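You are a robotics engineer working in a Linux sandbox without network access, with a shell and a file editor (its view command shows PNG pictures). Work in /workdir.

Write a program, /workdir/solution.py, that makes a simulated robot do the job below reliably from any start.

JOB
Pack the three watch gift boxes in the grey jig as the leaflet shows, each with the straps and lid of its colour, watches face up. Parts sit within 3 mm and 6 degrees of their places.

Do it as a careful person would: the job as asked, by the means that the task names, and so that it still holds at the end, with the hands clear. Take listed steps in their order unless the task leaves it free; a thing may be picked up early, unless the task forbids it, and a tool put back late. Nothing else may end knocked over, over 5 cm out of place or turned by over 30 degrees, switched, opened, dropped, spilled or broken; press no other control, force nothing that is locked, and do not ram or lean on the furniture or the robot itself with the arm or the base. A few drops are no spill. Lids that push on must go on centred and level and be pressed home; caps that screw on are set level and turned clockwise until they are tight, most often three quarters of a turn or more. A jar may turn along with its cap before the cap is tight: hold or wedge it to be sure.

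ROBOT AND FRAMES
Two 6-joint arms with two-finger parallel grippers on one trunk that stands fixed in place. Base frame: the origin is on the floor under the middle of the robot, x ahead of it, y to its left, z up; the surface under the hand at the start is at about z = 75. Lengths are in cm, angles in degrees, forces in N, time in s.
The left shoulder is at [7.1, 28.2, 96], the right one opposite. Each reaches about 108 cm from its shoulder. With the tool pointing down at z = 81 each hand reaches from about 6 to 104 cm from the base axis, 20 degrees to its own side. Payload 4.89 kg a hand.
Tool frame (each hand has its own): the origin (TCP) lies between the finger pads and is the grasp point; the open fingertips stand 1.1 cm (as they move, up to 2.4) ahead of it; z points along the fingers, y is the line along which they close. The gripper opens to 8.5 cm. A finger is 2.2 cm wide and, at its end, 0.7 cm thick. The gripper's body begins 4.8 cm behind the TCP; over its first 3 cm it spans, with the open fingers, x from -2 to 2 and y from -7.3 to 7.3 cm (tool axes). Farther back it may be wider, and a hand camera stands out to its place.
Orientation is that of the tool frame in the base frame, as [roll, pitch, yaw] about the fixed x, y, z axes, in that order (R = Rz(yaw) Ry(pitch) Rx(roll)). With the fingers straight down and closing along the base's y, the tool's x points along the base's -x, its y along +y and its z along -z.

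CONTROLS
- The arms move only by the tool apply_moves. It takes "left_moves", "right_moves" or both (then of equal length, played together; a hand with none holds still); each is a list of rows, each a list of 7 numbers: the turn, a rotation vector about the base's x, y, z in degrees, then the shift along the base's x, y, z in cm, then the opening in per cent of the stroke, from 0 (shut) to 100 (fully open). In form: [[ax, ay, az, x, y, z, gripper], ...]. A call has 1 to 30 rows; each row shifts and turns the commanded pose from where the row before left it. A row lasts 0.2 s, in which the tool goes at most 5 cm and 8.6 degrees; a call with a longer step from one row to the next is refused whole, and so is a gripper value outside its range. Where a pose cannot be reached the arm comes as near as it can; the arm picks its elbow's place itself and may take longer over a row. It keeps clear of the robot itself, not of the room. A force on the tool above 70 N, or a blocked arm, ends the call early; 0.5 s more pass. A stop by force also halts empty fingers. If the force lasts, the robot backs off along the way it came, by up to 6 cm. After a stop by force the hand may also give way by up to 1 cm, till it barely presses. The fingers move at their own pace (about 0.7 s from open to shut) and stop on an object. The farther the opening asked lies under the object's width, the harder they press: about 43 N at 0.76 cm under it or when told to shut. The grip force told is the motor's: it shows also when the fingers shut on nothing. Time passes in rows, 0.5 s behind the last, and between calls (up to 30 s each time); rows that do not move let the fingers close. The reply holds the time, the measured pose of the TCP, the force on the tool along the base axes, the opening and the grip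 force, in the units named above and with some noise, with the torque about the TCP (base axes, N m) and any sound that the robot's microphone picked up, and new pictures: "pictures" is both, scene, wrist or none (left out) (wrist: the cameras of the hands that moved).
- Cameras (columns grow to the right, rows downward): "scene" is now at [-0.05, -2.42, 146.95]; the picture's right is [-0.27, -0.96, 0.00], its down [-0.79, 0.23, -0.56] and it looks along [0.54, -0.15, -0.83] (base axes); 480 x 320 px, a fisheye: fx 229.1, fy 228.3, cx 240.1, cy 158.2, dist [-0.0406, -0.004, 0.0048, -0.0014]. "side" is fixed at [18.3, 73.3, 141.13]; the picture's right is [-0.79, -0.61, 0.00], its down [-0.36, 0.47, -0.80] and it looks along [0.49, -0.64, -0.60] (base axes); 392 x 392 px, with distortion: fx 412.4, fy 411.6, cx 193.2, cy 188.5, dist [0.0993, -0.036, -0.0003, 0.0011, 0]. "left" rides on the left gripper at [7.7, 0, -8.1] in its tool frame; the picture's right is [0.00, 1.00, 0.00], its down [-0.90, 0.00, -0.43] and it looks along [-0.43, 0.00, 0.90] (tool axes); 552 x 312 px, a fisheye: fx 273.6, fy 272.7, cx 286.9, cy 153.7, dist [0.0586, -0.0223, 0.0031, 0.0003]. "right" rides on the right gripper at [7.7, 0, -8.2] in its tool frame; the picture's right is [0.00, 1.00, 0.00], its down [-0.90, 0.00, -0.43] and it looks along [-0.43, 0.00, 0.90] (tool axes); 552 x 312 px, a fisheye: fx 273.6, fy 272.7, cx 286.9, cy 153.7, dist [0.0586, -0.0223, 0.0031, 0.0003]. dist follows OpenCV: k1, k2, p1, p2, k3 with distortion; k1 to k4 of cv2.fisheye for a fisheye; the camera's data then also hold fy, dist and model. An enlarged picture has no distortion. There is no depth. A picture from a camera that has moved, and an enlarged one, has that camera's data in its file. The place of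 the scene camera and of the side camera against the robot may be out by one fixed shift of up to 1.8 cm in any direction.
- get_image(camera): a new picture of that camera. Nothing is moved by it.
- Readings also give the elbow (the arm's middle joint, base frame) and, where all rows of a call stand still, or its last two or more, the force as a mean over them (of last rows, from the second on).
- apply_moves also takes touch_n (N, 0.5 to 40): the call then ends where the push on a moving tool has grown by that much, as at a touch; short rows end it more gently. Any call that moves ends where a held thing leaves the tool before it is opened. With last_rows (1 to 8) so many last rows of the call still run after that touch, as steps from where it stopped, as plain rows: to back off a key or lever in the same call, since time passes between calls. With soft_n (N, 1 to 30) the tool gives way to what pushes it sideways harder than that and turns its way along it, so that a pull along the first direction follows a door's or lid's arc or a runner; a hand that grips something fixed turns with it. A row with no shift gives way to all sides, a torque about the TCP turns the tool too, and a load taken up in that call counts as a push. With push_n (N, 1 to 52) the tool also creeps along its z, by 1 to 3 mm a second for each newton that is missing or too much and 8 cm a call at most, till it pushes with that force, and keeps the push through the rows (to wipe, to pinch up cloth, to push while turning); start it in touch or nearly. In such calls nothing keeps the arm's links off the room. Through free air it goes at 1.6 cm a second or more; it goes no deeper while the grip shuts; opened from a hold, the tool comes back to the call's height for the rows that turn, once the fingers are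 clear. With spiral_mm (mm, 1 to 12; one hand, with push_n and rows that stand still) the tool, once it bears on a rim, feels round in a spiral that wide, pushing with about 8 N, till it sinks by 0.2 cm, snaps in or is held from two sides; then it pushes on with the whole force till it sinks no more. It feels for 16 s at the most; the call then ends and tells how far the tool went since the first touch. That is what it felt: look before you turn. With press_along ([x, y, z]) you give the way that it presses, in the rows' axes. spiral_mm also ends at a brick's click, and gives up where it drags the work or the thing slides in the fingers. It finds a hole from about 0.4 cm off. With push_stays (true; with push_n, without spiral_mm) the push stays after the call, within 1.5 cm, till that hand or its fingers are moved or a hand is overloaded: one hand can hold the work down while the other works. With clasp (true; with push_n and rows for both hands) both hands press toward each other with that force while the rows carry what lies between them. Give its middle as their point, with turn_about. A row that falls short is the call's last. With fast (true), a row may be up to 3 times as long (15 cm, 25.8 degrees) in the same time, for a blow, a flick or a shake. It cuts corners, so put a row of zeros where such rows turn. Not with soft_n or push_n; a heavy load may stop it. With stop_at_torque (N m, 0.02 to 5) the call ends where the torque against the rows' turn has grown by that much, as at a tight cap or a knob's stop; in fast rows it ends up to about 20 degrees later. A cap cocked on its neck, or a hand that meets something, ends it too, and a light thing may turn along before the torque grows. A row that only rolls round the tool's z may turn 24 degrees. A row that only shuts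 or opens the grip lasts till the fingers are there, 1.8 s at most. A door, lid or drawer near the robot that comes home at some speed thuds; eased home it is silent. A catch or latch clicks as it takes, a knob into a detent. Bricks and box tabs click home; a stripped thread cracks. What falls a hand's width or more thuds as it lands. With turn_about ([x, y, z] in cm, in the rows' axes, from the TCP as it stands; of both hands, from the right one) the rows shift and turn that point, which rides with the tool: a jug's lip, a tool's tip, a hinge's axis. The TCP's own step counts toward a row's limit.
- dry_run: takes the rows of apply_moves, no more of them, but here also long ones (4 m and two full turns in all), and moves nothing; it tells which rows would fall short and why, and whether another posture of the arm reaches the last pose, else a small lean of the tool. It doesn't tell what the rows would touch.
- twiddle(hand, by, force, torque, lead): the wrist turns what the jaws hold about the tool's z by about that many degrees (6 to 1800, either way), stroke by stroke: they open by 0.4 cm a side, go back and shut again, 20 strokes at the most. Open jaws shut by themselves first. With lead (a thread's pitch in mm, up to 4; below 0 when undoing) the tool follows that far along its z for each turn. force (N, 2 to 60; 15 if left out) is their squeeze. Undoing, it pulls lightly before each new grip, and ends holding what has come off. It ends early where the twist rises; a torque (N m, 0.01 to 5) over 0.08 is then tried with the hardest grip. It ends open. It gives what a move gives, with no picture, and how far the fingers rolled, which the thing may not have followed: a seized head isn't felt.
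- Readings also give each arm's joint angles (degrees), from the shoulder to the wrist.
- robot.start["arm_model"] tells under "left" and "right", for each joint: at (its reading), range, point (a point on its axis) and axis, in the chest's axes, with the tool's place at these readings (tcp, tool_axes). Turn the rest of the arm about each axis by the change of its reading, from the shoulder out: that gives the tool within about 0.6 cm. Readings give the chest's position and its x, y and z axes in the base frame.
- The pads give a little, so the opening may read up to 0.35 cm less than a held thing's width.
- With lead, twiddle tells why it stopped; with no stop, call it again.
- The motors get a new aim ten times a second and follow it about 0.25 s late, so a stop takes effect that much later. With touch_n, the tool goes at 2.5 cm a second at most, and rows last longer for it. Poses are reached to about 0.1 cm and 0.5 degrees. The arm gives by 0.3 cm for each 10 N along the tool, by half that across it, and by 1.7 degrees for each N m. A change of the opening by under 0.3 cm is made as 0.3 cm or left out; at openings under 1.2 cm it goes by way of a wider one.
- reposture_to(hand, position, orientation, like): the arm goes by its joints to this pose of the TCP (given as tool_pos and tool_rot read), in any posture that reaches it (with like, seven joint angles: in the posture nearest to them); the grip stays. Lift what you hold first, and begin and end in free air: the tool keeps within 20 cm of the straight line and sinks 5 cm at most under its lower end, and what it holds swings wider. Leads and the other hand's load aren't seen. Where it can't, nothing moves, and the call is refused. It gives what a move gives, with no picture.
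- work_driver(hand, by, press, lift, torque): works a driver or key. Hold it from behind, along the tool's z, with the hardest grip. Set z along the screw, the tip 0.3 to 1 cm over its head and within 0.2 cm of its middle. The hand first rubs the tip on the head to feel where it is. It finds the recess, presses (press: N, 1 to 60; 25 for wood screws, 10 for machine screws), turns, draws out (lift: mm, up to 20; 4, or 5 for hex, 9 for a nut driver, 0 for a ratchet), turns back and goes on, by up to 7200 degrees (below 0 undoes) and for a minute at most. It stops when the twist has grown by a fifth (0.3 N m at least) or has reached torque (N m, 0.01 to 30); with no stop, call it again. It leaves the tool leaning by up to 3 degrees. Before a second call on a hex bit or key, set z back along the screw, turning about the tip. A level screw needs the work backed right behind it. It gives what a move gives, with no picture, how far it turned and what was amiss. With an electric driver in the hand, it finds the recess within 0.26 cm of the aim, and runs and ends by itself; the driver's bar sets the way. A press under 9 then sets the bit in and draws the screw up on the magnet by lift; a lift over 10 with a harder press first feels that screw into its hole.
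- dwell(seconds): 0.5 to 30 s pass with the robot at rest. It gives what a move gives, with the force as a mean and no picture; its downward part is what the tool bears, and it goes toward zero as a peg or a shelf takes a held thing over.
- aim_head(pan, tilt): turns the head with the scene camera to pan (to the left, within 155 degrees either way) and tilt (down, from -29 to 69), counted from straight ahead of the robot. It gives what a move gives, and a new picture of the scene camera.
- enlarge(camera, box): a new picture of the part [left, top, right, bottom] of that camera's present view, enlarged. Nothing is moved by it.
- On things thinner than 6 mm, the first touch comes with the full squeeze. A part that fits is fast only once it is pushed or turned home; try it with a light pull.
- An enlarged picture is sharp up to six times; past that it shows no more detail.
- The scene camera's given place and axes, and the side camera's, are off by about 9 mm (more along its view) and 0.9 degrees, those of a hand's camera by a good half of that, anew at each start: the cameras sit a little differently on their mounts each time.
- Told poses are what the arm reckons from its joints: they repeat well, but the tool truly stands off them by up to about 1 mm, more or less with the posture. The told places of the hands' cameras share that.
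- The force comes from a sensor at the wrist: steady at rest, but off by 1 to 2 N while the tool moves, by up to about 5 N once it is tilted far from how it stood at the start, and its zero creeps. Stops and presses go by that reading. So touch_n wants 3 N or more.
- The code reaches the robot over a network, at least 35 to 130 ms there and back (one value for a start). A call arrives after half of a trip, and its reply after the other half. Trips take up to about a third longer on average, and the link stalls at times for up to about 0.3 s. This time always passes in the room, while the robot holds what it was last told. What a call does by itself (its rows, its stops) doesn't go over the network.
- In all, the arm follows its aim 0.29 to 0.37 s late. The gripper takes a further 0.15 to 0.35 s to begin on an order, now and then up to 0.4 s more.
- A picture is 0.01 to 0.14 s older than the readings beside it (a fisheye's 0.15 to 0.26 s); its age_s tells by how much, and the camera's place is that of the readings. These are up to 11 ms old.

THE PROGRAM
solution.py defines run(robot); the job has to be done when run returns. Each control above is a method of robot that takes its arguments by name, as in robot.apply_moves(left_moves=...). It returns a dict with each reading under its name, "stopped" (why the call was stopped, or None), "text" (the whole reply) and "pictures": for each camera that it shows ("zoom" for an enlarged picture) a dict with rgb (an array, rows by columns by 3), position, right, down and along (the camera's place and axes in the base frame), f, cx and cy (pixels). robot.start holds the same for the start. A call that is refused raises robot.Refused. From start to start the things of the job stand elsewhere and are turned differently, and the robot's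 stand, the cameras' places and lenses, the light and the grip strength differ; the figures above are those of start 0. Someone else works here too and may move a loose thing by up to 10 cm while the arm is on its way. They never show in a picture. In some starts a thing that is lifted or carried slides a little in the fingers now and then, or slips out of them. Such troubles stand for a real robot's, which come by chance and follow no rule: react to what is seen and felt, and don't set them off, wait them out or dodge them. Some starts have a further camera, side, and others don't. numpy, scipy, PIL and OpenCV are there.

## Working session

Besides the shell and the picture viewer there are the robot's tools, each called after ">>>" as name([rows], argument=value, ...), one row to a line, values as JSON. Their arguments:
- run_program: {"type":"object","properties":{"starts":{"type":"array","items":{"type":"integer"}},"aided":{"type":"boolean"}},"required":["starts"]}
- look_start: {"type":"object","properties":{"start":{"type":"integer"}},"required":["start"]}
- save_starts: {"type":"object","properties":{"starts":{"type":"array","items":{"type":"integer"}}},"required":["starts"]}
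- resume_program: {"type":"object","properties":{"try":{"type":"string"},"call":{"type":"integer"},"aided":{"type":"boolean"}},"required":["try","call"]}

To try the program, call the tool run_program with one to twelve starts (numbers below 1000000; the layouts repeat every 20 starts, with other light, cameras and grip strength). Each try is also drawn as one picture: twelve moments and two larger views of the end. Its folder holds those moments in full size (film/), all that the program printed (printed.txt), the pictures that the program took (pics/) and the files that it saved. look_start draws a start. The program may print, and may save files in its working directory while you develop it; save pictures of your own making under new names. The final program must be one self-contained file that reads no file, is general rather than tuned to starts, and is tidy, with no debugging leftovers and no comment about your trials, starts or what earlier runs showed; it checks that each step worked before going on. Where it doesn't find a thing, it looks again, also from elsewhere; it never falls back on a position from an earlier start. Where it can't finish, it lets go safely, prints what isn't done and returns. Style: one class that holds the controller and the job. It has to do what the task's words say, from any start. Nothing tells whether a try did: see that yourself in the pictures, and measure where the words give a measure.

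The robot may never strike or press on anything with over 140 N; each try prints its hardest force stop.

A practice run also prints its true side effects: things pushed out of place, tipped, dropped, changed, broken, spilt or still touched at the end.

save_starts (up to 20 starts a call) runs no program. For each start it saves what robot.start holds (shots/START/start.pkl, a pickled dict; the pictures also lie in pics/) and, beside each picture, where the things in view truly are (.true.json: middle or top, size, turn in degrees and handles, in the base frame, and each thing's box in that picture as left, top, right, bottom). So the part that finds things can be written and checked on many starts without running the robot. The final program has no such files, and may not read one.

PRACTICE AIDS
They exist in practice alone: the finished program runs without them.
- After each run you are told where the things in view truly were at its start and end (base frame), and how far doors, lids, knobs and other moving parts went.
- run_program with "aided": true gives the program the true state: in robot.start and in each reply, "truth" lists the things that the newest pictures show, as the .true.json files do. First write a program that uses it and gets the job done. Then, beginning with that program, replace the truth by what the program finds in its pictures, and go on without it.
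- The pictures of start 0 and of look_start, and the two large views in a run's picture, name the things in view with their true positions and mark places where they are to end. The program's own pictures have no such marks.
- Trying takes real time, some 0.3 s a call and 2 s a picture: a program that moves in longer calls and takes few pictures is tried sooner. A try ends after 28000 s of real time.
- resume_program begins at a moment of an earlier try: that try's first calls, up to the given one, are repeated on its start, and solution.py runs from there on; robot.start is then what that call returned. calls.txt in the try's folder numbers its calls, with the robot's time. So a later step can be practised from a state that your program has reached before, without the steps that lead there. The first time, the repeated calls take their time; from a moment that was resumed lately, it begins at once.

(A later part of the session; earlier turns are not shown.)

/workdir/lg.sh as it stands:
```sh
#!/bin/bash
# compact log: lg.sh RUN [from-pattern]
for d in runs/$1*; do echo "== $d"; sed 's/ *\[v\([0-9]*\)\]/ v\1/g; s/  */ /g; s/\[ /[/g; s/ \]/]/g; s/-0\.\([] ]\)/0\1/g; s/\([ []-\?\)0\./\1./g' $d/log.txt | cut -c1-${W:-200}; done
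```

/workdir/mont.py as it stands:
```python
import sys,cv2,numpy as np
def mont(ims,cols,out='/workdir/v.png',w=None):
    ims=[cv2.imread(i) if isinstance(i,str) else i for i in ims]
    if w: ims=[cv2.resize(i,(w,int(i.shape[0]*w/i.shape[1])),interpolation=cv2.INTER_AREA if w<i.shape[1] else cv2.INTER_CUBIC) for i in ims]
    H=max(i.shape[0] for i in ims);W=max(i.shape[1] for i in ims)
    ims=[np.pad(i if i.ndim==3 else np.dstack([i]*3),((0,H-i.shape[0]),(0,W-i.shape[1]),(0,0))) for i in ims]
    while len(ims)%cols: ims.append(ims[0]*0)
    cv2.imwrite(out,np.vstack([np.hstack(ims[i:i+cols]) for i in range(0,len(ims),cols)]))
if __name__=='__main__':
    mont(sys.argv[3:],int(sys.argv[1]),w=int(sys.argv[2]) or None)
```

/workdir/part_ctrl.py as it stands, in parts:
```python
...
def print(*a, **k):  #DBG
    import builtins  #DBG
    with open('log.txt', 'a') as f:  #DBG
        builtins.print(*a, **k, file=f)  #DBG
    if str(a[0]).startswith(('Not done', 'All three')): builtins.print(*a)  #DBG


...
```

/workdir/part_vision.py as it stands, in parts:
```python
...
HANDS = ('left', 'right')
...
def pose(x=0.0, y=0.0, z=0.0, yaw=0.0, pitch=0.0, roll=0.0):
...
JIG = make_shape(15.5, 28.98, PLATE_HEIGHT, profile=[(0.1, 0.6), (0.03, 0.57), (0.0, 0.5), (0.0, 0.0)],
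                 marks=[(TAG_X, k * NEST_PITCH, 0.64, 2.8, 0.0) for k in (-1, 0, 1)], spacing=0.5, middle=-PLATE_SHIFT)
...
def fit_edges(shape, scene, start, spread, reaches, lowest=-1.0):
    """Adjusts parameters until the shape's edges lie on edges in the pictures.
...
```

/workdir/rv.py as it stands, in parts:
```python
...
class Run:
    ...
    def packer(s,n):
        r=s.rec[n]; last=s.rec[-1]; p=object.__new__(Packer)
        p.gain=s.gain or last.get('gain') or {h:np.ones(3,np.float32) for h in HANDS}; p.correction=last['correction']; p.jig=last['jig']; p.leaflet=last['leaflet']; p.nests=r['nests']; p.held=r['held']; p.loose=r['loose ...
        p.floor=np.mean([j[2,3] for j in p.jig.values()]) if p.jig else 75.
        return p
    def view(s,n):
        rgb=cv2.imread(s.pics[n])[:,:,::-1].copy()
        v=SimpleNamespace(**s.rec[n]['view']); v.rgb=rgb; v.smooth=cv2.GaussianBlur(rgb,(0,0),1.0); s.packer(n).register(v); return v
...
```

```bash
cd /workdir && W=150 ./lg.sh 014_start109 | sed -n 7,150p
```

```text
leaflet [86. 5.4 75. -7.2 . .] 18 lidblu(64,56) inl(75,-11) inl(75,-21) strpin(49,-5) lidpin(78,27) lidbla(80,44) strblu(48,-23) wat(49,8) wat(53,21) 
bottom black 111.0
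 v25 seen left [51.58 43.41 74.99 30.74] .81 .7 grasp (0, 0, 0) 6.5 -.5
 v26 v27 grip 5.37 4.6 [-.07 .05 -2.77 .04 0 .1] .46 [.0, .2, .3]
 v28 held [-.03 .08 -.14] .65 slid [-.01 .09 -.13 -.25 -.38 -.49] .82 4.7
 base [-.02 0 .01] .88 [-.02 0 .01]
 down [.07 -.01 -.13 -.22 .12 -.09] short 0 False [-.3, .5, 2.9] 5.1
 v29 inspect [.26 .1 -.52 -.04 .07 .12] .96 .7
bottom black 163.2
 v30 seen left [68.01 19.53 75.04 -.04 .54 .12] .96 .7 grasp (0, 0, 0) 6.5 13.5
 v31 moved [.06 .22 0 .14] .72
 v32 seen left [67.97 19.74 75.03 -.03 .09 .53] .96 .7 grasp (0, 0, 0) 6.5 13.5
 v33 moved [.06 -.25 0 -.07] .65
 v34 seen left [67.98 19.72 75.02 -.03 .36 .37] .96 .7 grasp (0, 0, 0) 6.5 13.5
 v35 v36 grip 5.37 5.1 [.24 .21 -2.78 -.59 -.34 .18] .61 [-.2, -4.3, 1.8]
 v37 held [0 .05 .57] .69 slid [-.01 .01 .04 .43 .57 -1.18] .84 5.7
 base [.02 -.02 -.03] .93 [.02 -.02 -.03]
 down [.02 .04 -.18 -.12 -.17 -.11] short 0 False [.5, .7, 1.4] 5.4
 v38 inspect [-.21 . -.21 .3 2.44 .33] .95 .7
bottom black 191.2
 v39 seen left [67.1 19.62 75.31 .28 2.22 .1] .95 .7 grasp (0, 0, 0) 6.5 13.5
 v40 moved [.4 .06 0 -.08] .6
 v41 seen left [67.15 19.47 75.27 .22 2.53 .07] .95 .7 grasp (0, 0, 0) 6.5 13.5
 v42 moved [.31 .11 . -.1] .65
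 v43 seen left [67.38 19.63 75.25 .29 2.89 .48] .95 .7 grasp (0, 0, 0) 6.5 13.5
 v44 v45 grip 5.44 5.7 [.15 .18 -2.83 -1.9 -.22 -.2] .71 [.7, -.6, .0]
 v46 held [.03 .04 -.16] .71 slid [.06 .02 -.07 .01 -1.03 -.04] .81 6.8
 base [0 -.02 -.01] .91 [0 -.02 -.01]
 down [0 -.05 -.26 .12 -.04 .02] short 0 False [-.6, -.2, 1.1] 5.8
 v47 inspect [-.4 -.19 -.17 .68 2.34 -.06] .92 .69
bottom black 216.8
 v48 seen left [67.22 19.6 75.3 .69 2.33 .42] .92 .69 grasp (0, 0, 0) 6.5 13.5
 v49 v50 grip 5.41 5.1 [.45 .23 -2.82 -1.38 .23 .21] .57 [.6, -.3, .6]
 v51 held [-.02 .03 .44] .62 slid [-.04 -.01 .02 .36 1.37 -.47] .86 5.1
 base [.01 .01 -.01] .9 [.01 .01 -.01]
 down [.03 .06 -.13 -.29 .01 .16] short 0 False [.7, .4, .6] 4.8
 v52 inspect [-.49 .1 -.25 .7 2.52 .11] .97 .7
bottom black 235.3
 v53 seen left [67.23 19.73 75.29 .68 2.53 .72] .97 .7 grasp (0, 0, 0) 6.5 13.5
 v54 v55 grip 5.44 6.8 [.38 .16 -2.78 -2.73 -.06 .22] .82 [.5, -.5, .4]
 v56 held [.04 .04 -.04] .82 or [.06 .04 -.13 .05 -.39 .2] .87 7.6
 base [-.01 0 -.01] .9 [-.01 0 -.01]
 down [.06 .03 -.16 .05 .13 -.08] short 0 False [.2, -.3, 1.4] 6.8
 v57 inspect [-.87 -.04 .06 .09 -.84 -.65] .74 .7
bottom black 255.1
 v58 seen left [66.67 19.6 75.59 .09 -.82 -.64] .74 .7 grasp (0, 0, 0) 6.5 13.5
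 v59 v60 grip 5.37 5.0 [.01 .19 -2.84 -1.34 .09 .15] .55 [.1, .4, .8]
 v61 held [-.02 . -.13] .44 slid [.24 .04 -.06 .69 2.36 .43] .76 4.5
 base [.01 0 .01] .94 [.01 0 .01]
 down [.01 -.04 -.11 -.07 .04 -.19] short 0 True [-.4, .2, .3] 5.0
 v62 inspect [-.22 -.05 -.06 .01 -.22 .03] .93 .7
bottom pink 275.9
 v63 seen left [49.07 61.88 74.99 51.77] .93 .69 grasp (0, 0, 0) 6.5 -.2
 v64 v65 grip 5.37 5.8 [-.02 .04 -2.9 -.16 -.1 -.1] .54 [.0, -.2, .4]
 v66 held [0 .1 .04] .8 slid [.01 .1 -.13 .02 -.4 -.05] .89 5.8
 base [.01 -.01 .01] .87 [.01 -.01 .01]
 down [.06 -.03 -.1 .05 -.2 -.15] short 0 False [-.4, .1, .9] 5.2
 v67 inspect [.08 -.07 -.07 .1 -.1 0] .92 .69
bottom blue 301.7
 v68 seen left [52.42 31.63 74.99 168.97] .95 .7 grasp (180, 0, 0) 6.5 -.7
 v69 moved [-.27 .01 . .04] .81
 v70 seen left [52.67 31.6 74.99 169.03] .96 .69 grasp (180, 0, 0) 6.5 -.7
 v71 v72 grip 5.37 5.8 [.03 .17 -2.71 -179.54 .2 .2] .48 [.0, .3, 1.4]
 v73 held [-.07 .03 -.5] .84 slid [-.08 .03 -.14 -.53 .44 -.02] .95 5.7
 base [. 0 0] .9 [. 0 0]
 down [.02 -.01 -.13 -.07 -.34 -.08] short 0 False [-.6, .4, 2.4] 5.8
 v74 inspect [.44 .06 -.47 .08 .14 .09] .93 .7
bottom blue 329.3
 v75 seen left [67.99 .67 75.06 .08 .3 -.03] .93 .7 grasp (0, 0, 0) 6.5 13.5
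 v76 v77 grip 5.37 5.8 [.11 .19 -2.82 -.09 .2 -.03] .71 [-.6, -2.3, 1.1]
 v78 held [.01 .06 .05] .85 slid [. .05 .04 .06 .36 -.53] .93 5.5
 base [-.01 .02 .02] .9 [-.01 .02 .02]
 down [0 -.02 -.02 .06 .16 .04] short 0 True [-.3, .1, .2] 5.9
 v79 inspect [-.22 -.02 -.22 .29 2.64 .03] .92 .7
bottom blue 347.9
 v80 seen left [67.24 .63 75.29 .27 2.46 .17] .92 .7 grasp (0, 0, 0) 6.5 13.5
 v81 v82 grip 5.41 6.4 [.29 .18 -2.75 -1.25 -.25 -.23] .75 [.0, .5, .6]
 v83 held [.04 .01 .04] .8 or [-.06 .02 .22 .71 1.49 .5] .84 6.5
 base [.02 . -.04] .89 [.02 . -.04]
 down [-.01 0 -.13 -.17 -.14 -.14] short 0 False [-.2, -.5, .5] 5.8
 v84 inspect [-.25 .02 -.25 .58 2.59 -.02] .94 .7
bottom blue 366.6
 v85 seen left [67.21 .65 75.33 .54 2.47 .31] .94 .7 grasp (0, 0, 0) 6.5 13.5
 v86 v87 grip 5.44 6.0 [.27 .08 -2.81 -1.11 -.23 -.18] .55 [-.3, .0, 1.5]
 v88 held [.05 .04 .01] .54 slid [-.6 .08 .35 -.81 .2 .43] .9 6.5
 base [.02 .01 -.01] .91 [.02 .01 -.01]
 down [.08 -.06 .2 .2 -.05 -.06] short .17 False [-.2, -.2, .4] 6.0
 v89 inspect [.03 .01 -.02 -.51 -.09 .01] .92 .69
straps black 384.7
 v90 seen right [52.55 -34.07 74.99 -140.05] .75 .93 grasp (0, 0, 0) 5.6 .8
 v91 v92 grip 4.49 4.8 [.06 -.09 -2.71 -.02 -.1 .2] .49 [-.7, -1.0, .7]
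 v93 held [-.01 .01 -.11] .19 slid [.07 .17 -.2 -.24 -.64 -.23] .79 4.7
 base [.01 -.01 .01] .58 [.03 -.01 -.02]
 down [-.04 .02 1.12 .18 -.24 -.13] short 1.07 False [.0, -1.4, .6] 4.5
 v94 inspect [-.01 -.14 -.04 .95 .39 -.09] .79 .9
 box [.15 -.05 0] .73
straps pink 415.4
 v95 seen right [49.39 -5.05 74.99 80.62] .87 .94 grasp (0, 0, 0) 5.6 .1
 v96 v97 grip 4.49 5.8 [-.01 .01 -2.68 .31 .1 .] .63 [-.3, -1.1, .7]
 v98 held [.12 .08 -.21] .67 slid [-.1 .08 -.16 -.22 -.47 -.03] .89 5.7
 base [.04 -.01 -.03] .75 [.05 -.01 -.04]
 down [.01 -.02 1.13 -.03 -.17 -.02] short 1.13 False [-.6, -.7, 1.6] 5.6
 v99 inspect [.05 -.05 -.07 -.48 .05 -.1] .91 .85
 box [-.01 -.02 .01] .74
straps blue 438.2
 v100 seen right [48.13 -22.67 74.99 -22.64] .9 .94 grasp (0, 0, 0) 5.6 -.5
 v101 v102 grip 4.49 5.6 [-.05 .06 -2.72 -.4 0 -.1] .61 [-.4, -1.1, .5]
 v103 held [.09 .02 -.15] .8 slid [.13 .03 -.17 -.2 -.72 .11] .9 5.6
 base [.05 .03 -.02] .77 [.04 .02 .03]
 down [-.04 .02 1.08 .01 -.22 -.1] short 1.08 False [-.5, -.4, .0] 5.5
 v104 inspect [-.01 .02 -.03 1.96 .02 -.05] .9 .9
 box [-.03 -.03 .07] .79
inlay black 462.0
 v105 seen right [75.06 -11.12 74.99 178.38] .76 .94 grasp (0, 0, 0) 6.0 1.2
 v106 v107 grip 4.9 5.3 [.06 -.1 -3.11 .22 . -.1] .51 [-.2, -1.1, .8]
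 v108 held [-.04 .07 -.13] .38 slid [.01 .18 -.14 -.21 -.2 -.05] .79 5.9
 base [.06 .01 -.17] .56 [.09 .03 -.27]
 down [-.06 -.03 -.12 .2 -.2 .15] short 0 False [.0, -.7, 1.7] 6.1
 v109 inspect [.01 .02 -.01 . .2 .22] .87 .91
inlay pink 493.6
 v110 seen right [75.44 -21.04 74.99 6.69] .83 .91 grasp (0, 0, 0) 6.0 -.7
 v111 v112 grip 4.9 6.4 [.05 .11 -3.14 .24 -.2 -.1] .47 [-.5, -1.2, .8]
 v113 held [.03 -.03 -.07] .75 or [.04 -.02 -.13 -.06 -.11 .12] .76 6.3
 base [.03 .02 .03] .67 [.06 .02 .04]
 down [.04 .01 -.1 .06 -.2 -.1] short 0 False [.2, -1.2, 3.4] 5.9
 v114 inspect [.1 .02 -.04 .07 .05 -.14] .82 .92
inlay blue 519.5
 v115 seen right [74.63 -31.81 74.99 47.03] .74 .94 grasp (0, 0, 0) 6.0 -.3
 v116 v117 grip 4.9 5.6 [0 .11 -3.1 .09 .2 -.1] .55 [-.1, -1.0, 1.3]
 v118 held [-.01 -.02 -.1] .72 or [.01 -.03 -.13 -.1 -.09 -.2] .73 6.4
 base [.08 0 -.24] .65 [.12 .01 -.13]
 down [-.02 .03 -.1 .2 . .1] short 0 False [-.6, -.7, 2.5] 6.4
 v119 inspect [.06 .02 -.1 .11 .07 -.09] .87 .92
watch black 543.8
 v120 seen left [49.15 8.28 74.99 -59.53] .78 .97 grasp (0, 0, 0) 4.3 -.1
 v121 v122 grip 3.26 18.2 [-.03 .1 -2.82 -.12 .2 0] .7 [-.4, .3, .9]
 v123 held [.03 .03 -.08] .34 slid [-.23 .05 .37 -.2 2.24 -.54] .64 18.4
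 base [-.02 -.04 -.01] .74 [-.02 -.04 0]
 put back at [52.8 31.4 77.4]
 v124 round [([53.0, 31.5, 75.0, -10.5, .0, .0], 1.74)]
watch black 575.1
 v125 seen left [53.03 31.48 74.99 -10.78] .7 .93 grasp (0, 0, 0) 4.3 -.7
 v126 v127 grip 3.26 18.7 [-.05 .13 -2.84 -.01 -.2 .2] .73 [-.8, .0, .2]
 v128 held [.02 .02 .12] .57 slid [-.38 .04 .44 -.08 2.62 -.17] .64 19.1
```

```bash
cd /workdir && cat > t2.py <<'E'
from rv import *
# bundle with focal scale, jig scale
def run(name):
    R=Run(name); out=[]
    for h in HANDS:
        ns=[n for n in range(13,27 if '013' in name else 25) if R.rec[n]['view']['name']==h][:6]
        views=[R.view(n) for n in ns]; p=R.packer(20); J=p.jig[h]; C0=p.correction[h]
        for free in ((1,0),(0,1),(1,1)):
            def scene(x):
                Sx=np.diag([1+x[10]/100,1+x[10]/100,1,1])
                return [(SimpleNamespace(**{**vars(v),'camera':v.told@C0@pose(*x[:6]),'f':v.f*(1+x[9]/100)}),J@pose(x[6],x[7],0,x[8])@Sx) for v in views]
            x,s=fit_edges(JIG,scene,np.zeros(11),np.r_[np.ones(9),free],(.08,.05,.04,.04))
            dz=(views[0].told@C0@pose(*x[:6]))[2,3]-views[0].camera[2,3]
            out.append('%s f%+.2f s%+.2f dz%+.2f %.3f |'%(h[0] if free==(1,0) else '',x[9],x[10],dz,s))
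    print(name,*out,flush=True)
from multiprocessing import Pool
cv2.setNumThreads(1)
with Pool(2) as P: P.map(run,[d[5:] for d in sorted(glob.glob('runs/01[34]*'))],1)
E
export OMP_NUM_THREADS=1 OPENBLAS_NUM_THREADS=1; python3 t2.py; cat runs/014_start109/pics/00[0-9]_zoom.json | head -c 600; cat runs/014_start109/pics/000_left.json
```

```text
013_start104 l f+0.07 s+0.00 dz+0.03 0.877 |  f+0.00 s+0.30 dz+0.08 0.893 |  f-0.00 s+0.30 dz+0.08 0.893 | r f+0.35 s+0.00 dz+0.06 0.888 |  f+0.00 s+0.18 dz+0.03 0.888 |  f+0.30 s+0.15 dz+0.09 0.893 |
013_start106 l f+0.30 s+0.00 dz+0.08 0.907 |  f+0.00 s+0.20 dz+0.06 0.913 |  f+0.22 s+0.19 dz+0.11 0.915 | r f+0.41 s+0.00 dz+0.09 0.879 |  f+0.00 s+0.26 dz+0.05 0.883 |  f+0.31 s+0.22 dz+0.11 0.887 |
013_start107 l f+0.41 s+0.00 dz+0.09 0.889 |  f+0.00 s+0.16 dz+0.03 0.888 |  f+0.34 s+0.13 dz+0.10 0.893 | r f+0.35 s+0.00 dz+0.08 0.891 |  f+0.00 s+0.15 dz+0.04 0.890 |  f+0.30 s+0.12 dz+0.09 0.894 |
013_start108 l f+0.60 s+0.00 dz+0.15 0.887 |  f+0.00 s+0.09 dz+0.03 0.873 |  f+0.60 s-0.03 dz+0.14 0.887 | r f+0.51 s+0.00 dz+0.10 0.880 |  f+0.00 s+0.15 dz+0.02 0.874 |  f+0.46 s+0.11 dz+0.11 0.883 |
013_start110 l f+0.44 s+0.00 dz+0.10 0.907 |  f+0.00 s+0.09 dz+0.02 0.900 |  f+0.42 s+0.06 dz+0.10 0.908 | r f+0.25 s+0.00 dz+0.06 0.856 |  f+0.00 s+0.29 dz+0.06 0.870 |  f+0.13 s+0.28 dz+0.09 0.871 |
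013_start112 l f+0.51 s+0.00 dz+0.11 0.910 |  f+0.00 s+0.18 dz+0.04 0.905 |  f+0.46 s+0.14 dz+0.13 0.914 | r f+0.53 s+0.00 dz+0.12 0.842 |  f+0.00 s+0.60 dz+0.10 0.862 |  f-0.17 s+0.65 dz+0.07 0.863 |
014_start109 l f+0.57 s+0.00 dz+0.13 0.901 |  f+0.00 s+0.11 dz+0.03 0.888 |  f+0.56 s+0.01 dz+0.13 0.901 | r f+0.84 s+0.00 dz+0.21 0.847 |  f+0.00 s+0.28 dz+0.07 0.829 |  f+0.80 s+0.18 dz+0.24 0.852 |
014_start3 l f+0.48 s+0.00 dz+0.11 0.890 |  f+0.00 s+0.17 dz+0.03 0.884 |  f+0.45 s+0.13 dz+0.13 0.891 | r f+0.43 s+0.00 dz+0.09 0.917 |  f+0.00 s+0.10 dz+0.02 0.911 |  f+0.40 s+0.07 dz+0.10 0.918 |
014_start5 l f+0.69 s+0.00 dz+0.16 0.891 |  f+0.00 s+0.19 dz+0.04 0.874 |  f+0.68 s+0.08 dz+0.18 0.891 | r f+0.60 s+0.00 dz+0.14 0.843 |  f+0.00 s+0.28 dz+0.06 0.839 |  f+0.52 s+0.21 dz+0.16 0.850 |
{"position": [36.1, 48.14, 115.68], "right": [0.0003, 1.0, -0.0011], "down": [0.9724, 0.0, 0.2333], "along": [0.2333, -0.0011, -0.9724], "f": 389.2, "cx": 277.7, "cy": 270.7, "age_s": 0.19}{"position": [56.07, 48.17, 115.67], "right": [0.0006, 1.0, -0.0008], "down": [0.9725, -0.0003, 0.2329], "along": [0.2329, -0.0009, -0.9725], "f": 389.2, "cx": 277.7, "cy": 270.7, "age_s": 0.197}{"position": [47.54, 42.07, 111.33], "right": [-0.0003, 1.0, 0.0001], "down": [0.9033, 0.0003, 0.4291], "along": [0.4291, 0.0002, -0.9033], "f": 273.6, "cx": 286.9, "cy": 153.7, "fy": 272.7, "dist": [0.0586, -0.0223, 0.0031, 0.0003], "model": "fisheye", "age_s": 0.194}
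```

```bash
cd /workdir && wc -l part_*.py && cat part_vision.py
```

```text
  823 part_ctrl.py
  183 part_find.py
  416 part_vision.py
 1422 total
"""Packs three watch gift boxes in the jig, in the order that the leaflet shows.

Lengths are in cm and angles in degrees.  A pose is a 4 x 4 matrix.  The frame of a part lies in the
middle of its underside, x along its length (away from the jig's tag once it is packed) and z up.  The
frame of a hand is its tool frame turned so that z is up and the camera looks along +x.
"""
from itertools import permutations
from types import SimpleNamespace

import cv2
import numpy as np
from scipy.ndimage import distance_transform_edt, gaussian_filter1d, maximum_filter
from scipy.optimize import least_squares
from scipy.spatial.transform import Rotation

HANDS = ('left', 'right')
COLOURS = ('black', 'pink', 'blue')
COLOURED = ('bottom', 'straps', 'lid')
TOOL_TO_HAND = np.diag([-1.0, 1.0, -1.0])
STROKE = 8.5
TIP_REACH = ([0, 1.5, 2.8, 3.3, 4.5, 5.4, 6.5, 7.5, 8.5], [2.46, 2.45, 2.39, 2.34, 2.19, 2.03, 1.76, 1.45, 1.1])
PAD_HALF_WIDTH, PAD_THICKNESS = 1.1, 0.7
TABLE_Z = 75.0
PLATE_HEIGHT, PLATE_SHIFT, NEST_PITCH, TAG_X = 0.6, 0.75, 9.5, -7.49
LEAFLET_HALF_WIDTH, LEAFLET_HEIGHT, LEAFLET_LEAN = 21.0, 26.7, 14.7
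FACE_CELL = 0.05


# ---------------------------------------------------------------- poses

def pose(x=0.0, y=0.0, z=0.0, yaw=0.0, pitch=0.0, roll=0.0):
    angles = np.radians([yaw, pitch, roll])
    (cy, cp, cr), (sy, sp, sr) = np.cos(angles), np.sin(angles)
    return np.array([[cy * cp, cy * sp * sr - sy * cr, cy * sp * cr + sy * sr, x],
                     [sy * cp, sy * sp * sr + cy * cr, sy * sp * cr - cy * sr, y],
                     [-sp, cp * sr, cp * cr, z],
                     [0, 0, 0, 1]])


def coordinates(matrix):
    """The six numbers that pose() takes."""
    return np.r_[matrix[:3, 3], Rotation.from_matrix(matrix[:3, :3]).as_euler('xyz', degrees=True)[::-1]]


def offset(origin, other):
    """The coordinates of one pose as seen from another."""
    return coordinates(np.linalg.inv(origin) @ other)


def carry(matrix, points):
    return np.asarray(points, float) @ matrix[:3, :3].T + matrix[:3, 3]


def corners(xs, ys, zs):
    return np.array([(x, y, z) for x in xs for y in ys for z in zs], float)


def tip_reach(gap):
    """How far the fingertips stand below the TCP at this opening."""
    return float(np.interp(gap, *TIP_REACH))


# ---------------------------------------------------------------- shapes of the things

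def ring(half_x, half_y, radius=0.0, spacing=0.3):
    """Points round a rounded rectangle, with their outward normals; sharp corners are left out."""
    points, normals = [], []
    for quarter in range(4):
        out = np.array([np.cos(quarter * np.pi / 2), np.sin(quarter * np.pi / 2)])
        along = np.array([-out[1], out[0]])
        away, half = (half_y, half_x - radius) if quarter % 2 else (half_x, half_y - radius)
        count = int(round(2 * half / spacing))
        for step in range(count):
            points.append(out * away + along * half * ((2 * step + 1) / count - 1))
            normals.append(out)
        count = int(round(radius * np.pi / 2 / spacing))
        for step in range(count):
            angle = (step + 0.5) / count * np.pi / 2
            normals.append(out * np.cos(angle) + along * np.sin(angle))
            points.append(out * (away - radius) + along * half + normals[-1] * radius)
    return np.array(points), np.array(normals)


def make_shape(length, width, height, radius=0.0, profile=None, marks=(), paint=(), detail=1.0, spacing=0.3,
               middle=0.0):
    """Describes a slab by its edges and by the brightness pattern on its top.

    profile lists (inset, z) of the side from top to bottom; marks are the outlines on the top, as
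    (x, y, half_x, half_y, radius); paint lists such outlines with a brightness and a line width.
    An edge point shows when one of the faces above and below it looks at the camera and the other doesn't.
    """
    rows = []
    up = np.array([0.0, 0.0, 1.0])

    def add(points, normals, z, above, below):
        count = len(points)
        rows.append(np.c_[points, np.full(count, z), -normals[:, 1], normals[:, 0], np.zeros(count),
                          np.broadcast_to(above, (count, 3)), np.broadcast_to(below, (count, 3))])

    points, normals = ring(length / 2, width / 2, radius, spacing)
    points[:, 0] += middle
    profile = profile or [(0.0, height), (0.0, 0.0)]
    faces = [up] + [np.c_[normals * (z0 - z1), np.full(len(points), i0 - i1)]
                    for (i0, z0), (i1, z1) in zip(profile, profile[1:])] + [-up]
    for level, (inset, z) in enumerate(profile):
        sharp_top = level == 0 and len(profile) == 2
        add(points - inset * normals, normals, z, faces[level], -up if sharp_top else faces[level + 1])
    for x, y, half_x, half_y, bend in marks:
        points, normals = ring(half_x, half_y, bend, spacing)
        add(points + (x, y), normals, height, up, -up)
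    edges = np.vstack(rows)

    x, y = np.meshgrid(np.arange(0.25 - length / 2, length / 2 - 0.25, FACE_CELL),
                       np.arange(0.25 - width / 2, width / 2 - 0.25, FACE_CELL), indexing='ij')
    pattern = np.zeros(x.shape, np.float32)
    for x0, y0, half_x, half_y, bend, value, line in paint:
        distance = outline_distance(x - x0, y - y0, half_x, half_y, bend)
        pattern[np.abs(distance) < line / 2 if line else distance < 0] = value
    inside = outline_distance(x, y, length / 2, width / 2, radius) < -0.2
    return SimpleNamespace(length=length, width=width, height=height, radius=radius, middle=middle, points=edges[:, :3],
                           tangents=edges[:, 3:6], above=edges[:, 6:9], below=edges[:, 9:],
                           face=np.stack([x + middle, y, np.full(x.shape, height)], -1), pattern=pattern,
                           inside=inside, detail=detail, rim=max(z for inset, z in profile if inset == 0))


def outline_distance(x, y, half_x, half_y, radius=0.0):
    """Signed distance to a rounded rectangle round the origin."""
    dx, dy = np.abs(x) - half_x + radius, np.abs(y) - half_y + radius
    return np.hypot(np.maximum(dx, 0), np.maximum(dy, 0)) + np.minimum(np.maximum(dx, dy), 0) - radius


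def eased(height, radius):
    """The profile of a side whose upper and lower edges are rounded."""
    bend = [(radius, 0.0), (0.3 * radius, 0.3 * radius), (0.0, radius)]
    return [(inset, height - z) for inset, z in bend] + bend[::-1]


def make_leaflet():
    """The foot and the two slanting sides of the standing leaflet; its frame lies in the middle of the foot."""
    slant = np.array([LEAFLET_LEAN, 0.0, LEAFLET_HEIGHT])
    points = [(0.0, y, 0.2) for y in np.linspace(-1, 1, 60) * (LEAFLET_HALF_WIDTH - 0.5)]
    points += [slant * t + (0, side * LEAFLET_HALF_WIDTH, 0) for side in (-1, 1) for t in np.linspace(0.03, 0.6, 20)]
    tangents = np.array([(0.0, 1.0, 0.0)] * 60 + [slant / np.linalg.norm(slant)] * 40)
    up = np.tile([0.0, 0.0, 1.0], (100, 1))
    return SimpleNamespace(points=np.array(points), tangents=tangents, above=up, below=-up)


POCKETS = {'watch': (2.4, 0.0, 2.2, 1.7, 0.0), 'charger': (-3.0, 0.0, 1.46, 1.46, 1.46)}
STRAPS = [(0.0, 1.03, 5.06, 0.86, 0.25), (1.65, -1.03, 3.42, 0.86, 0.25)]
WATCH_SCREEN, WATCH_BAR = (0.0, 0.0, 1.54, 1.3, 0.0), (-0.56, 0.0, 0.065, 0.65, 0.0)
CHARGER_DISC = (0.0, 0.0, 1.05, 1.05, 1.05)
LID_LOGO = [(2.15, 0.0, 0.8, 0.79, 0.1, 1, 0.08), (-2.15, 0.0, 0.8, 0.79, 0.1, 1, 0.08),
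            (0.0, 0.0, 1.35, 1.31, 0.3, 1, 0.12), (0.0, 0.0, 0.78, 0.0, 0.0, 1, 0.08)]
SHAPES = {
    'bottom': make_shape(12.0, 5.4, 1.9, profile=eased(1.9, 0.04)),
    'straps': make_shape(11.0, 4.5, 1.0, marks=STRAPS,
                         paint=[strap + (-1, 0) for strap in STRAPS] + [(-2.28, -1.03, 0.55, 0.94, 0.0, -0.5, 0)]),
    'inlay': make_shape(11.5, 4.9, 2.0, marks=POCKETS.values(), paint=[p + (-1, 0) for p in POCKETS.values()]),
    'watch': make_shape(3.8, 3.2, 1.15, 0.7, [(0.2, 1.15), (0.06, 1.09), (0.0, 0.95), (0.0, 0.25), (0.2, 0.0)],
                        marks=[WATCH_SCREEN, WATCH_BAR], detail=0.5, spacing=0.12,
                        paint=[WATCH_BAR + (1, 0), (0.19, 0.0, 0.27, 1.0, 0.0, 0.6, 0)]),
    'charger': make_shape(2.8, 2.8, 1.0, 1.4, [(0.0, 0.94), (0.0, 0.24)], marks=[CHARGER_DISC],
                          paint=[CHARGER_DISC + (-1, 0)], spacing=0.12),
    'lid': make_shape(12.0, 5.4, 2.4, profile=eased(2.4, 0.04), paint=LID_LOGO, detail=0.25),
}
JIG = make_shape(15.5, 28.98, PLATE_HEIGHT, profile=[(0.1, 0.6), (0.03, 0.57), (0.0, 0.5), (0.0, 0.0)],
                 marks=[(TAG_X, k * NEST_PITCH, 0.64, 2.8, 0.0) for k in (-1, 0, 1)], spacing=0.5, middle=-PLATE_SHIFT)
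LEAFLET = make_leaflet()
WATCH_CYAN = make_shape(3.8, 3.2, 1.15, 0.7, paint=[WATCH_BAR + (1, 0)], detail=0.5)


def solid(kind):
    """The corners of the box that holds a part."""
    shape = SHAPES[kind]
    return corners((-shape.length / 2, shape.length / 2), (-shape.width / 2, shape.width / 2), (0, shape.height))


def finger_blocks(gap):
    """Convex blocks, in the hand's frame, that hold the fingers and their links."""
    inner, tip = gap / 2, -tip_reach(gap)
    blocks = []
    for side in (-1, 1):
        pad = np.vstack([corners((-1.15, 1.15), (inner, inner + 0.75), (tip,)),
                         corners((-1.15, 1.15), (inner, inner + 1.6), (tip + 3.8,))])
        link = np.vstack([corners((-1.6, 1.6), (inner + 0.3, inner + 2.4), (tip + 3.6,)),
                          corners((-2.0, 2.0), (min(inner, 2.0), inner + 3.4), (tip + 5.6,))])
        blocks += [pad * (1, side, 1), link * (1, side, 1)]
    return blocks


# ---------------------------------------------------------------- pictures

def project(view, points):
    """Pixels of points in an enlarged picture, with pixel middles at whole numbers."""
    local = (np.asarray(points, float) - view.camera[:3, 3]) @ view.camera[:3, :3]
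    return local[..., :2] / np.maximum(local[..., 2:], 0.5) * view.f + view.centre


def sample(image, pixels):
    """The image's values at these pixels; zero outside it."""
    count = pixels.size // 2
    flat = np.resize(pixels.astype(np.float32), (count // 256 + 1, 256, 2))
    values = cv2.remap(image, flat, None, cv2.INTER_LINEAR).astype(np.float32)
    return values.reshape(flat.size // 2, -1)[:count].reshape(pixels.shape[:-1] + image.shape[2:])


def cover(view, blocks, margin=0.0):
    """The mask of the pixels that these convex blocks take up, grown by a margin in cm."""
    mask = np.zeros(view.rgb.shape[:2], np.uint8)
    for block in blocks:
        hull = cv2.convexHull(np.round(project(view, block)).astype(np.int32))
        cv2.fillConvexPoly(mask, hull, 1)
        if margin:
            cv2.polylines(mask, [hull], True, 1, int(np.ceil(2 * margin * pixels_per_cm(view, block))))
    return mask > 0


def pixels_per_cm(view, points):
    return view.f / max(float((np.mean(points, 0) - view.camera[:3, 3]) @ view.camera[:3, 2]), 2.0)


def shows(view, points):
    """Which points lie in the picture and are not behind the fingers or what they hold."""
    return sample(view.clear, project(view, points)) == 255


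def white_gain(pixels):
    """The factors for red, green and blue that make the pale ones among these pixels grey."""
    pixels = pixels[(pixels.min(1) > 0.75 * pixels.max(1)) & (pixels.max(1) < 250)].astype(np.float32)
    if len(pixels) < 20:
        return np.ones(3, np.float32)
    pale = pixels[pixels[:, 1] >= np.percentile(pixels[:, 1], 70)]
    return np.median(pale.mean(1, keepdims=True) / np.maximum(pale, 1), 0)


def colours_at(view, points):
    """Red, green and blue at these points, with the camera's colour cast taken out."""
    return np.minimum(sample(view.smooth, project(view, points)) * view.gain, 255 * view.gain.min())


def materials(view, points):
    """How much the picture looks like each material at these points, from 0 to 1."""
    def ramp(value, low, high):
        return np.clip((value - low) / (high - low), 0, 1)

    colours = colours_at(view, points)
    level = np.log(colours + 8)
    red, blue = level[..., 0] - level[..., 1], level[..., 2] - level[..., 1]
    maps = {'green': ramp(-np.maximum(red, blue), 0.05, 0.13),
            'blue': ramp(blue, 0.15, 0.3) * ramp(-red, 0.02, 0.15),
            'pink': ramp(red, 0.08, 0.17) * ramp(blue, -0.07, 0.0) * ramp(colours[..., 0], 45, 75),
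            'brown': ramp(red - blue, 0.15, 0.3) * ramp(-blue, 0.03, 0.11) * ramp(red, -0.06, 0.02)}
    maps['neutral'] = np.clip(1 - sum(maps.values()), 0, 1)
    maps['white'] = maps['neutral'] * ramp(colours.max(-1), 80, 125)
    maps['black'] = maps['neutral'] - maps['white']
    return maps


def edge_strength(view, shape, where, reach, lowest):
    """For the shape's edge points that show: the picture's gradient across them, within reach (cm)."""
    sight = carry(np.linalg.inv(where), view.camera[:3, 3]) - shape.points
    seen = ((sight * shape.above).sum(1) > 0) != ((sight * shape.below).sum(1) > 0)
    seen &= (shape.points[:, 2] >= lowest) & shows(view, carry(where, shape.points))
    if not seen.any():
        return None
    points = shape.points[seen]
    pixels = project(view, carry(where, points))
    along = project(view, carry(where, points + 0.01 * shape.tangents[seen])) - pixels
    along /= np.linalg.norm(along, axis=1, keepdims=True) + 1e-9
    across = along[:, ::-1] * (-1, 1)
    scale = pixels_per_cm(view, carry(where, points))
    count = int(2 * (reach * scale + 4))
    steps = np.arange(-count, count + 1) / 2
    grid = pixels[:, None] + steps[:, None] * across[:, None]
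    profile = sample(view.rgb, grid[:, :, None] + np.arange(-2, 3)[:, None] * along[:, None, None]).mean(2)
    slope = np.linalg.norm(gaussian_filter1d(profile, 1.8, axis=1, order=1, mode='nearest'), axis=2) * 2
    slope *= 100 / np.sqrt(100 * (profile.mean(2) + 20))
    peak = (slope == maximum_filter(slope, (1, 5))) & (sample(view.clear, grid) == 255)
    peak[:, :3] = peak[:, -3:] = False
    before, after = np.roll(slope, 1, 1), np.roll(slope, -1, 1)
    places = steps + 0.25 * (after - before) / np.maximum(2 * slope - before - after, 1e-6) * peak
    return SimpleNamespace(points=points, pixels=pixels, across=across, places=places, scale=scale,
                           strength=peak * slope ** 2 / (slope ** 2 + 6.0 ** 2))


def fit_edges(shape, scene, start, spread, reaches, lowest=-1.0):
    """Adjusts parameters until the shape's edges lie on edges in the pictures.

    scene(parameters) gives the (view, pose) pairs; spread is how far each parameter may be from its
    start, 0 to keep it.  Returns the parameters and the share of the edge points that found an edge.
    """
    start, spread = np.array(start, float), np.array(spread, float)
    free = np.flatnonzero(spread)
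    values, support = start.copy(), 0.0
    for reach in reaches:
        cuts = [edge_strength(view, shape, where, 2 * reach, lowest) for view, where in scene(values)]
        if sum(len(cut.points) for cut in cuts if cut) < 10:
            return values, 0.0

        def shifts(parameters):
            return [((project(view, carry(where, cut.points)) - cut.pixels) * cut.across).sum(1)
                    for (view, where), cut in zip(scene(parameters), cuts) if cut]

        slopes = np.stack([np.concatenate(shifts(values + 1e-3 * np.eye(len(values))[k])) / 1e-3 for k in free], 1)
        for _ in range(3):
            misses, weights, found = [], [], []
            for cut, shift in zip(filter(None, cuts), shifts(values)):
                width = max(reach * cut.scale, 0.8)
                miss = cut.places - shift[:, None]
                liking = cut.strength * np.exp(-0.5 * (miss / width) ** 2)
                best = np.arange(len(miss)), liking.argmax(1)
                misses.append(miss[best])
                found.append(liking[best])
                weights.append(liking[best] / width ** 2)
            misses, weights = np.concatenate(misses), np.concatenate(weights)
            normal = slopes.T @ (slopes * weights[:, None]) + np.diag(spread[free] ** -2.0)
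            values[free] += np.linalg.solve(normal, slopes.T @ (weights * misses) - (values - start)[free] / spread[free] ** 2)
            support = float(np.concatenate(found).mean())
    return values, support


def search_edges(shape, views, where, ranges, lowest=-1.0):
    """The pose near this one whose edges meet the most edges in the pictures; ranges are per coordinate."""
    size = np.ptp(shape.points[:, :2], axis=0).max() / 2
    free = np.flatnonzero(ranges)
    lever = np.array([1, 1, 1] + [np.radians(size)] * 3)
    step = max(ranges * lever) / 8
    axes = [np.linspace(-ranges[k], ranges[k], 2 * int(np.ceil(ranges[k] * lever[k] / step)) + 1) for k in free]
    trials = np.stack(np.meshgrid(*axes, indexing='ij'), -1).reshape(-1, len(free))
    scores = -1e-3 * ((trials / np.array(ranges)[free]) ** 2).sum(1)
    for view in views:
        cut = edge_strength(view, shape, where, 14 * step, lowest)
        if cut is None:
            continue
        moved = [project(view, carry(where @ pose(*1e-3 * np.eye(6)[k]), cut.points)) for k in free]
        slopes = np.stack([((pixels - cut.pixels) * cut.across).sum(1) / 1e-3 for pixels in moved])
        width = max(1.2 * step * cut.scale, 1.5)
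        span = np.arange(-int(2 * width), int(2 * width) + 1)
        table = np.max([np.roll(cut.strength, k, 1) * np.exp(-0.5 * (k / width) ** 2) for k in span], 0)
        columns = np.clip(np.rint(2 * trials @ slopes).astype(int) + table.shape[1] // 2, 0, table.shape[1] - 1)
        scores += table[np.arange(len(table)), columns].sum(1)
    change = np.zeros(6)
    change[free] = trials[scores.argmax()]
    return where @ pose(*change)


def locate(shape, views, where, spread, ranges=None, lowest=-1.0):
    """Refines a pose from pictures.  Returns the pose and the share of its edges that were found."""
    first = 0.04
    if ranges is not None:
        where = search_edges(shape, views, where, np.array(ranges, float), lowest)
        first = max(max(ranges[:3]) / 8, 0.06)
    change, support = fit_edges(shape, lambda c: [(view, where @ pose(*c)) for view in views], np.zeros(6), spread,
                                (first, first / 2, 0.025), lowest)
    return where @ pose(*change), support


def without(view, blocks, margin=0.06):
    """The picture with what lies behind these convex blocks marked as hidden."""
    return SimpleNamespace(**{**vars(view), 'clear': view.clear * ~cover(view, blocks, margin)})


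def stack_shape(view, layers, origin):
    """One shape, in the frame origin, of the top edges that show of things piled up: (shape, pose) from the top down."""
    rows = []
    for shape, where in layers:
        local = np.linalg.inv(origin) @ where
        used = (shape.points[:, 2] > shape.height - 0.25) & shows(view, carry(where, shape.points))
        vectors = [vector @ local[:3, :3].T for vector in (shape.tangents, shape.above, shape.below)]
        rows.append(np.hstack([carry(local, shape.points), *vectors])[used])
        view = without(view, [carry(where, shape.points)])
    return SimpleNamespace(**dict(zip(('points', 'tangents', 'above', 'below'), np.hsplit(np.vstack(rows), 4))))


def pattern_match(view, shape, where, mix=(0, 1, 0)):
    """Correlation of the detail painted on the shape's top with a mix of the picture's red, green and blue."""
    points = carry(where, shape.face)
    used = shape.inside & shows(view, points)
    if used.sum() < 0.3 * shape.inside.sum():
        return 0.0
    weight = used.astype(np.float32)

    def detail(image, blur):
        fine, coarse = (cv2.GaussianBlur(image * weight, (0, 0), b) / (cv2.GaussianBlur(weight, (0, 0), b) + 1e-6)
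                        for b in (blur, shape.detail / FACE_CELL))
        return (fine - coarse)[used]

    expected = detail(shape.pattern, max(1.0, 18 / pixels_per_cm(view, where[None, :3, 3])))
    found = detail(sample(view.rgb, project(view, points)) @ np.float32(mix), 1.0)
    return float(expected @ found / (np.linalg.norm(expected) * np.sqrt(found @ found + len(found)) + 1e-6))


def top_points(view, shape, where):
    """Points spread over what shows of the shape's top."""
    points = carry(where, shape.face[::3, ::3][shape.inside[::3, ::3]])
    return points[shows(view, points)]


def share(view, shape, where, material):
    """How much of the top that shows has this material's colour."""
    points = top_points(view, shape, where)
    return float(materials(view, points)[material].mean()) if len(points) else 0.0


def tint(view, shape, where):
    """The colour of the darker part of a top, which neither print nor shine disturbs.  Bright light bleaches pink."""
    points = top_points(view, shape, where)
    colours = colours_at(view, points[materials(view, points)['green'] < 0.5]) if len(points) else points
    if len(colours) <= 0.6 * len(points):
        return None
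    red, green, blue = np.log(np.median(colours[colours[:, 1] <= np.percentile(colours[:, 1], 40)], 0) + 8)
    if blue - red > 0.33:
        return 'blue'
    if green - blue > 0.1:
        return 'brown'
    return 'pink' if red - green > 0.12 or green > np.log(213) else 'black'
```

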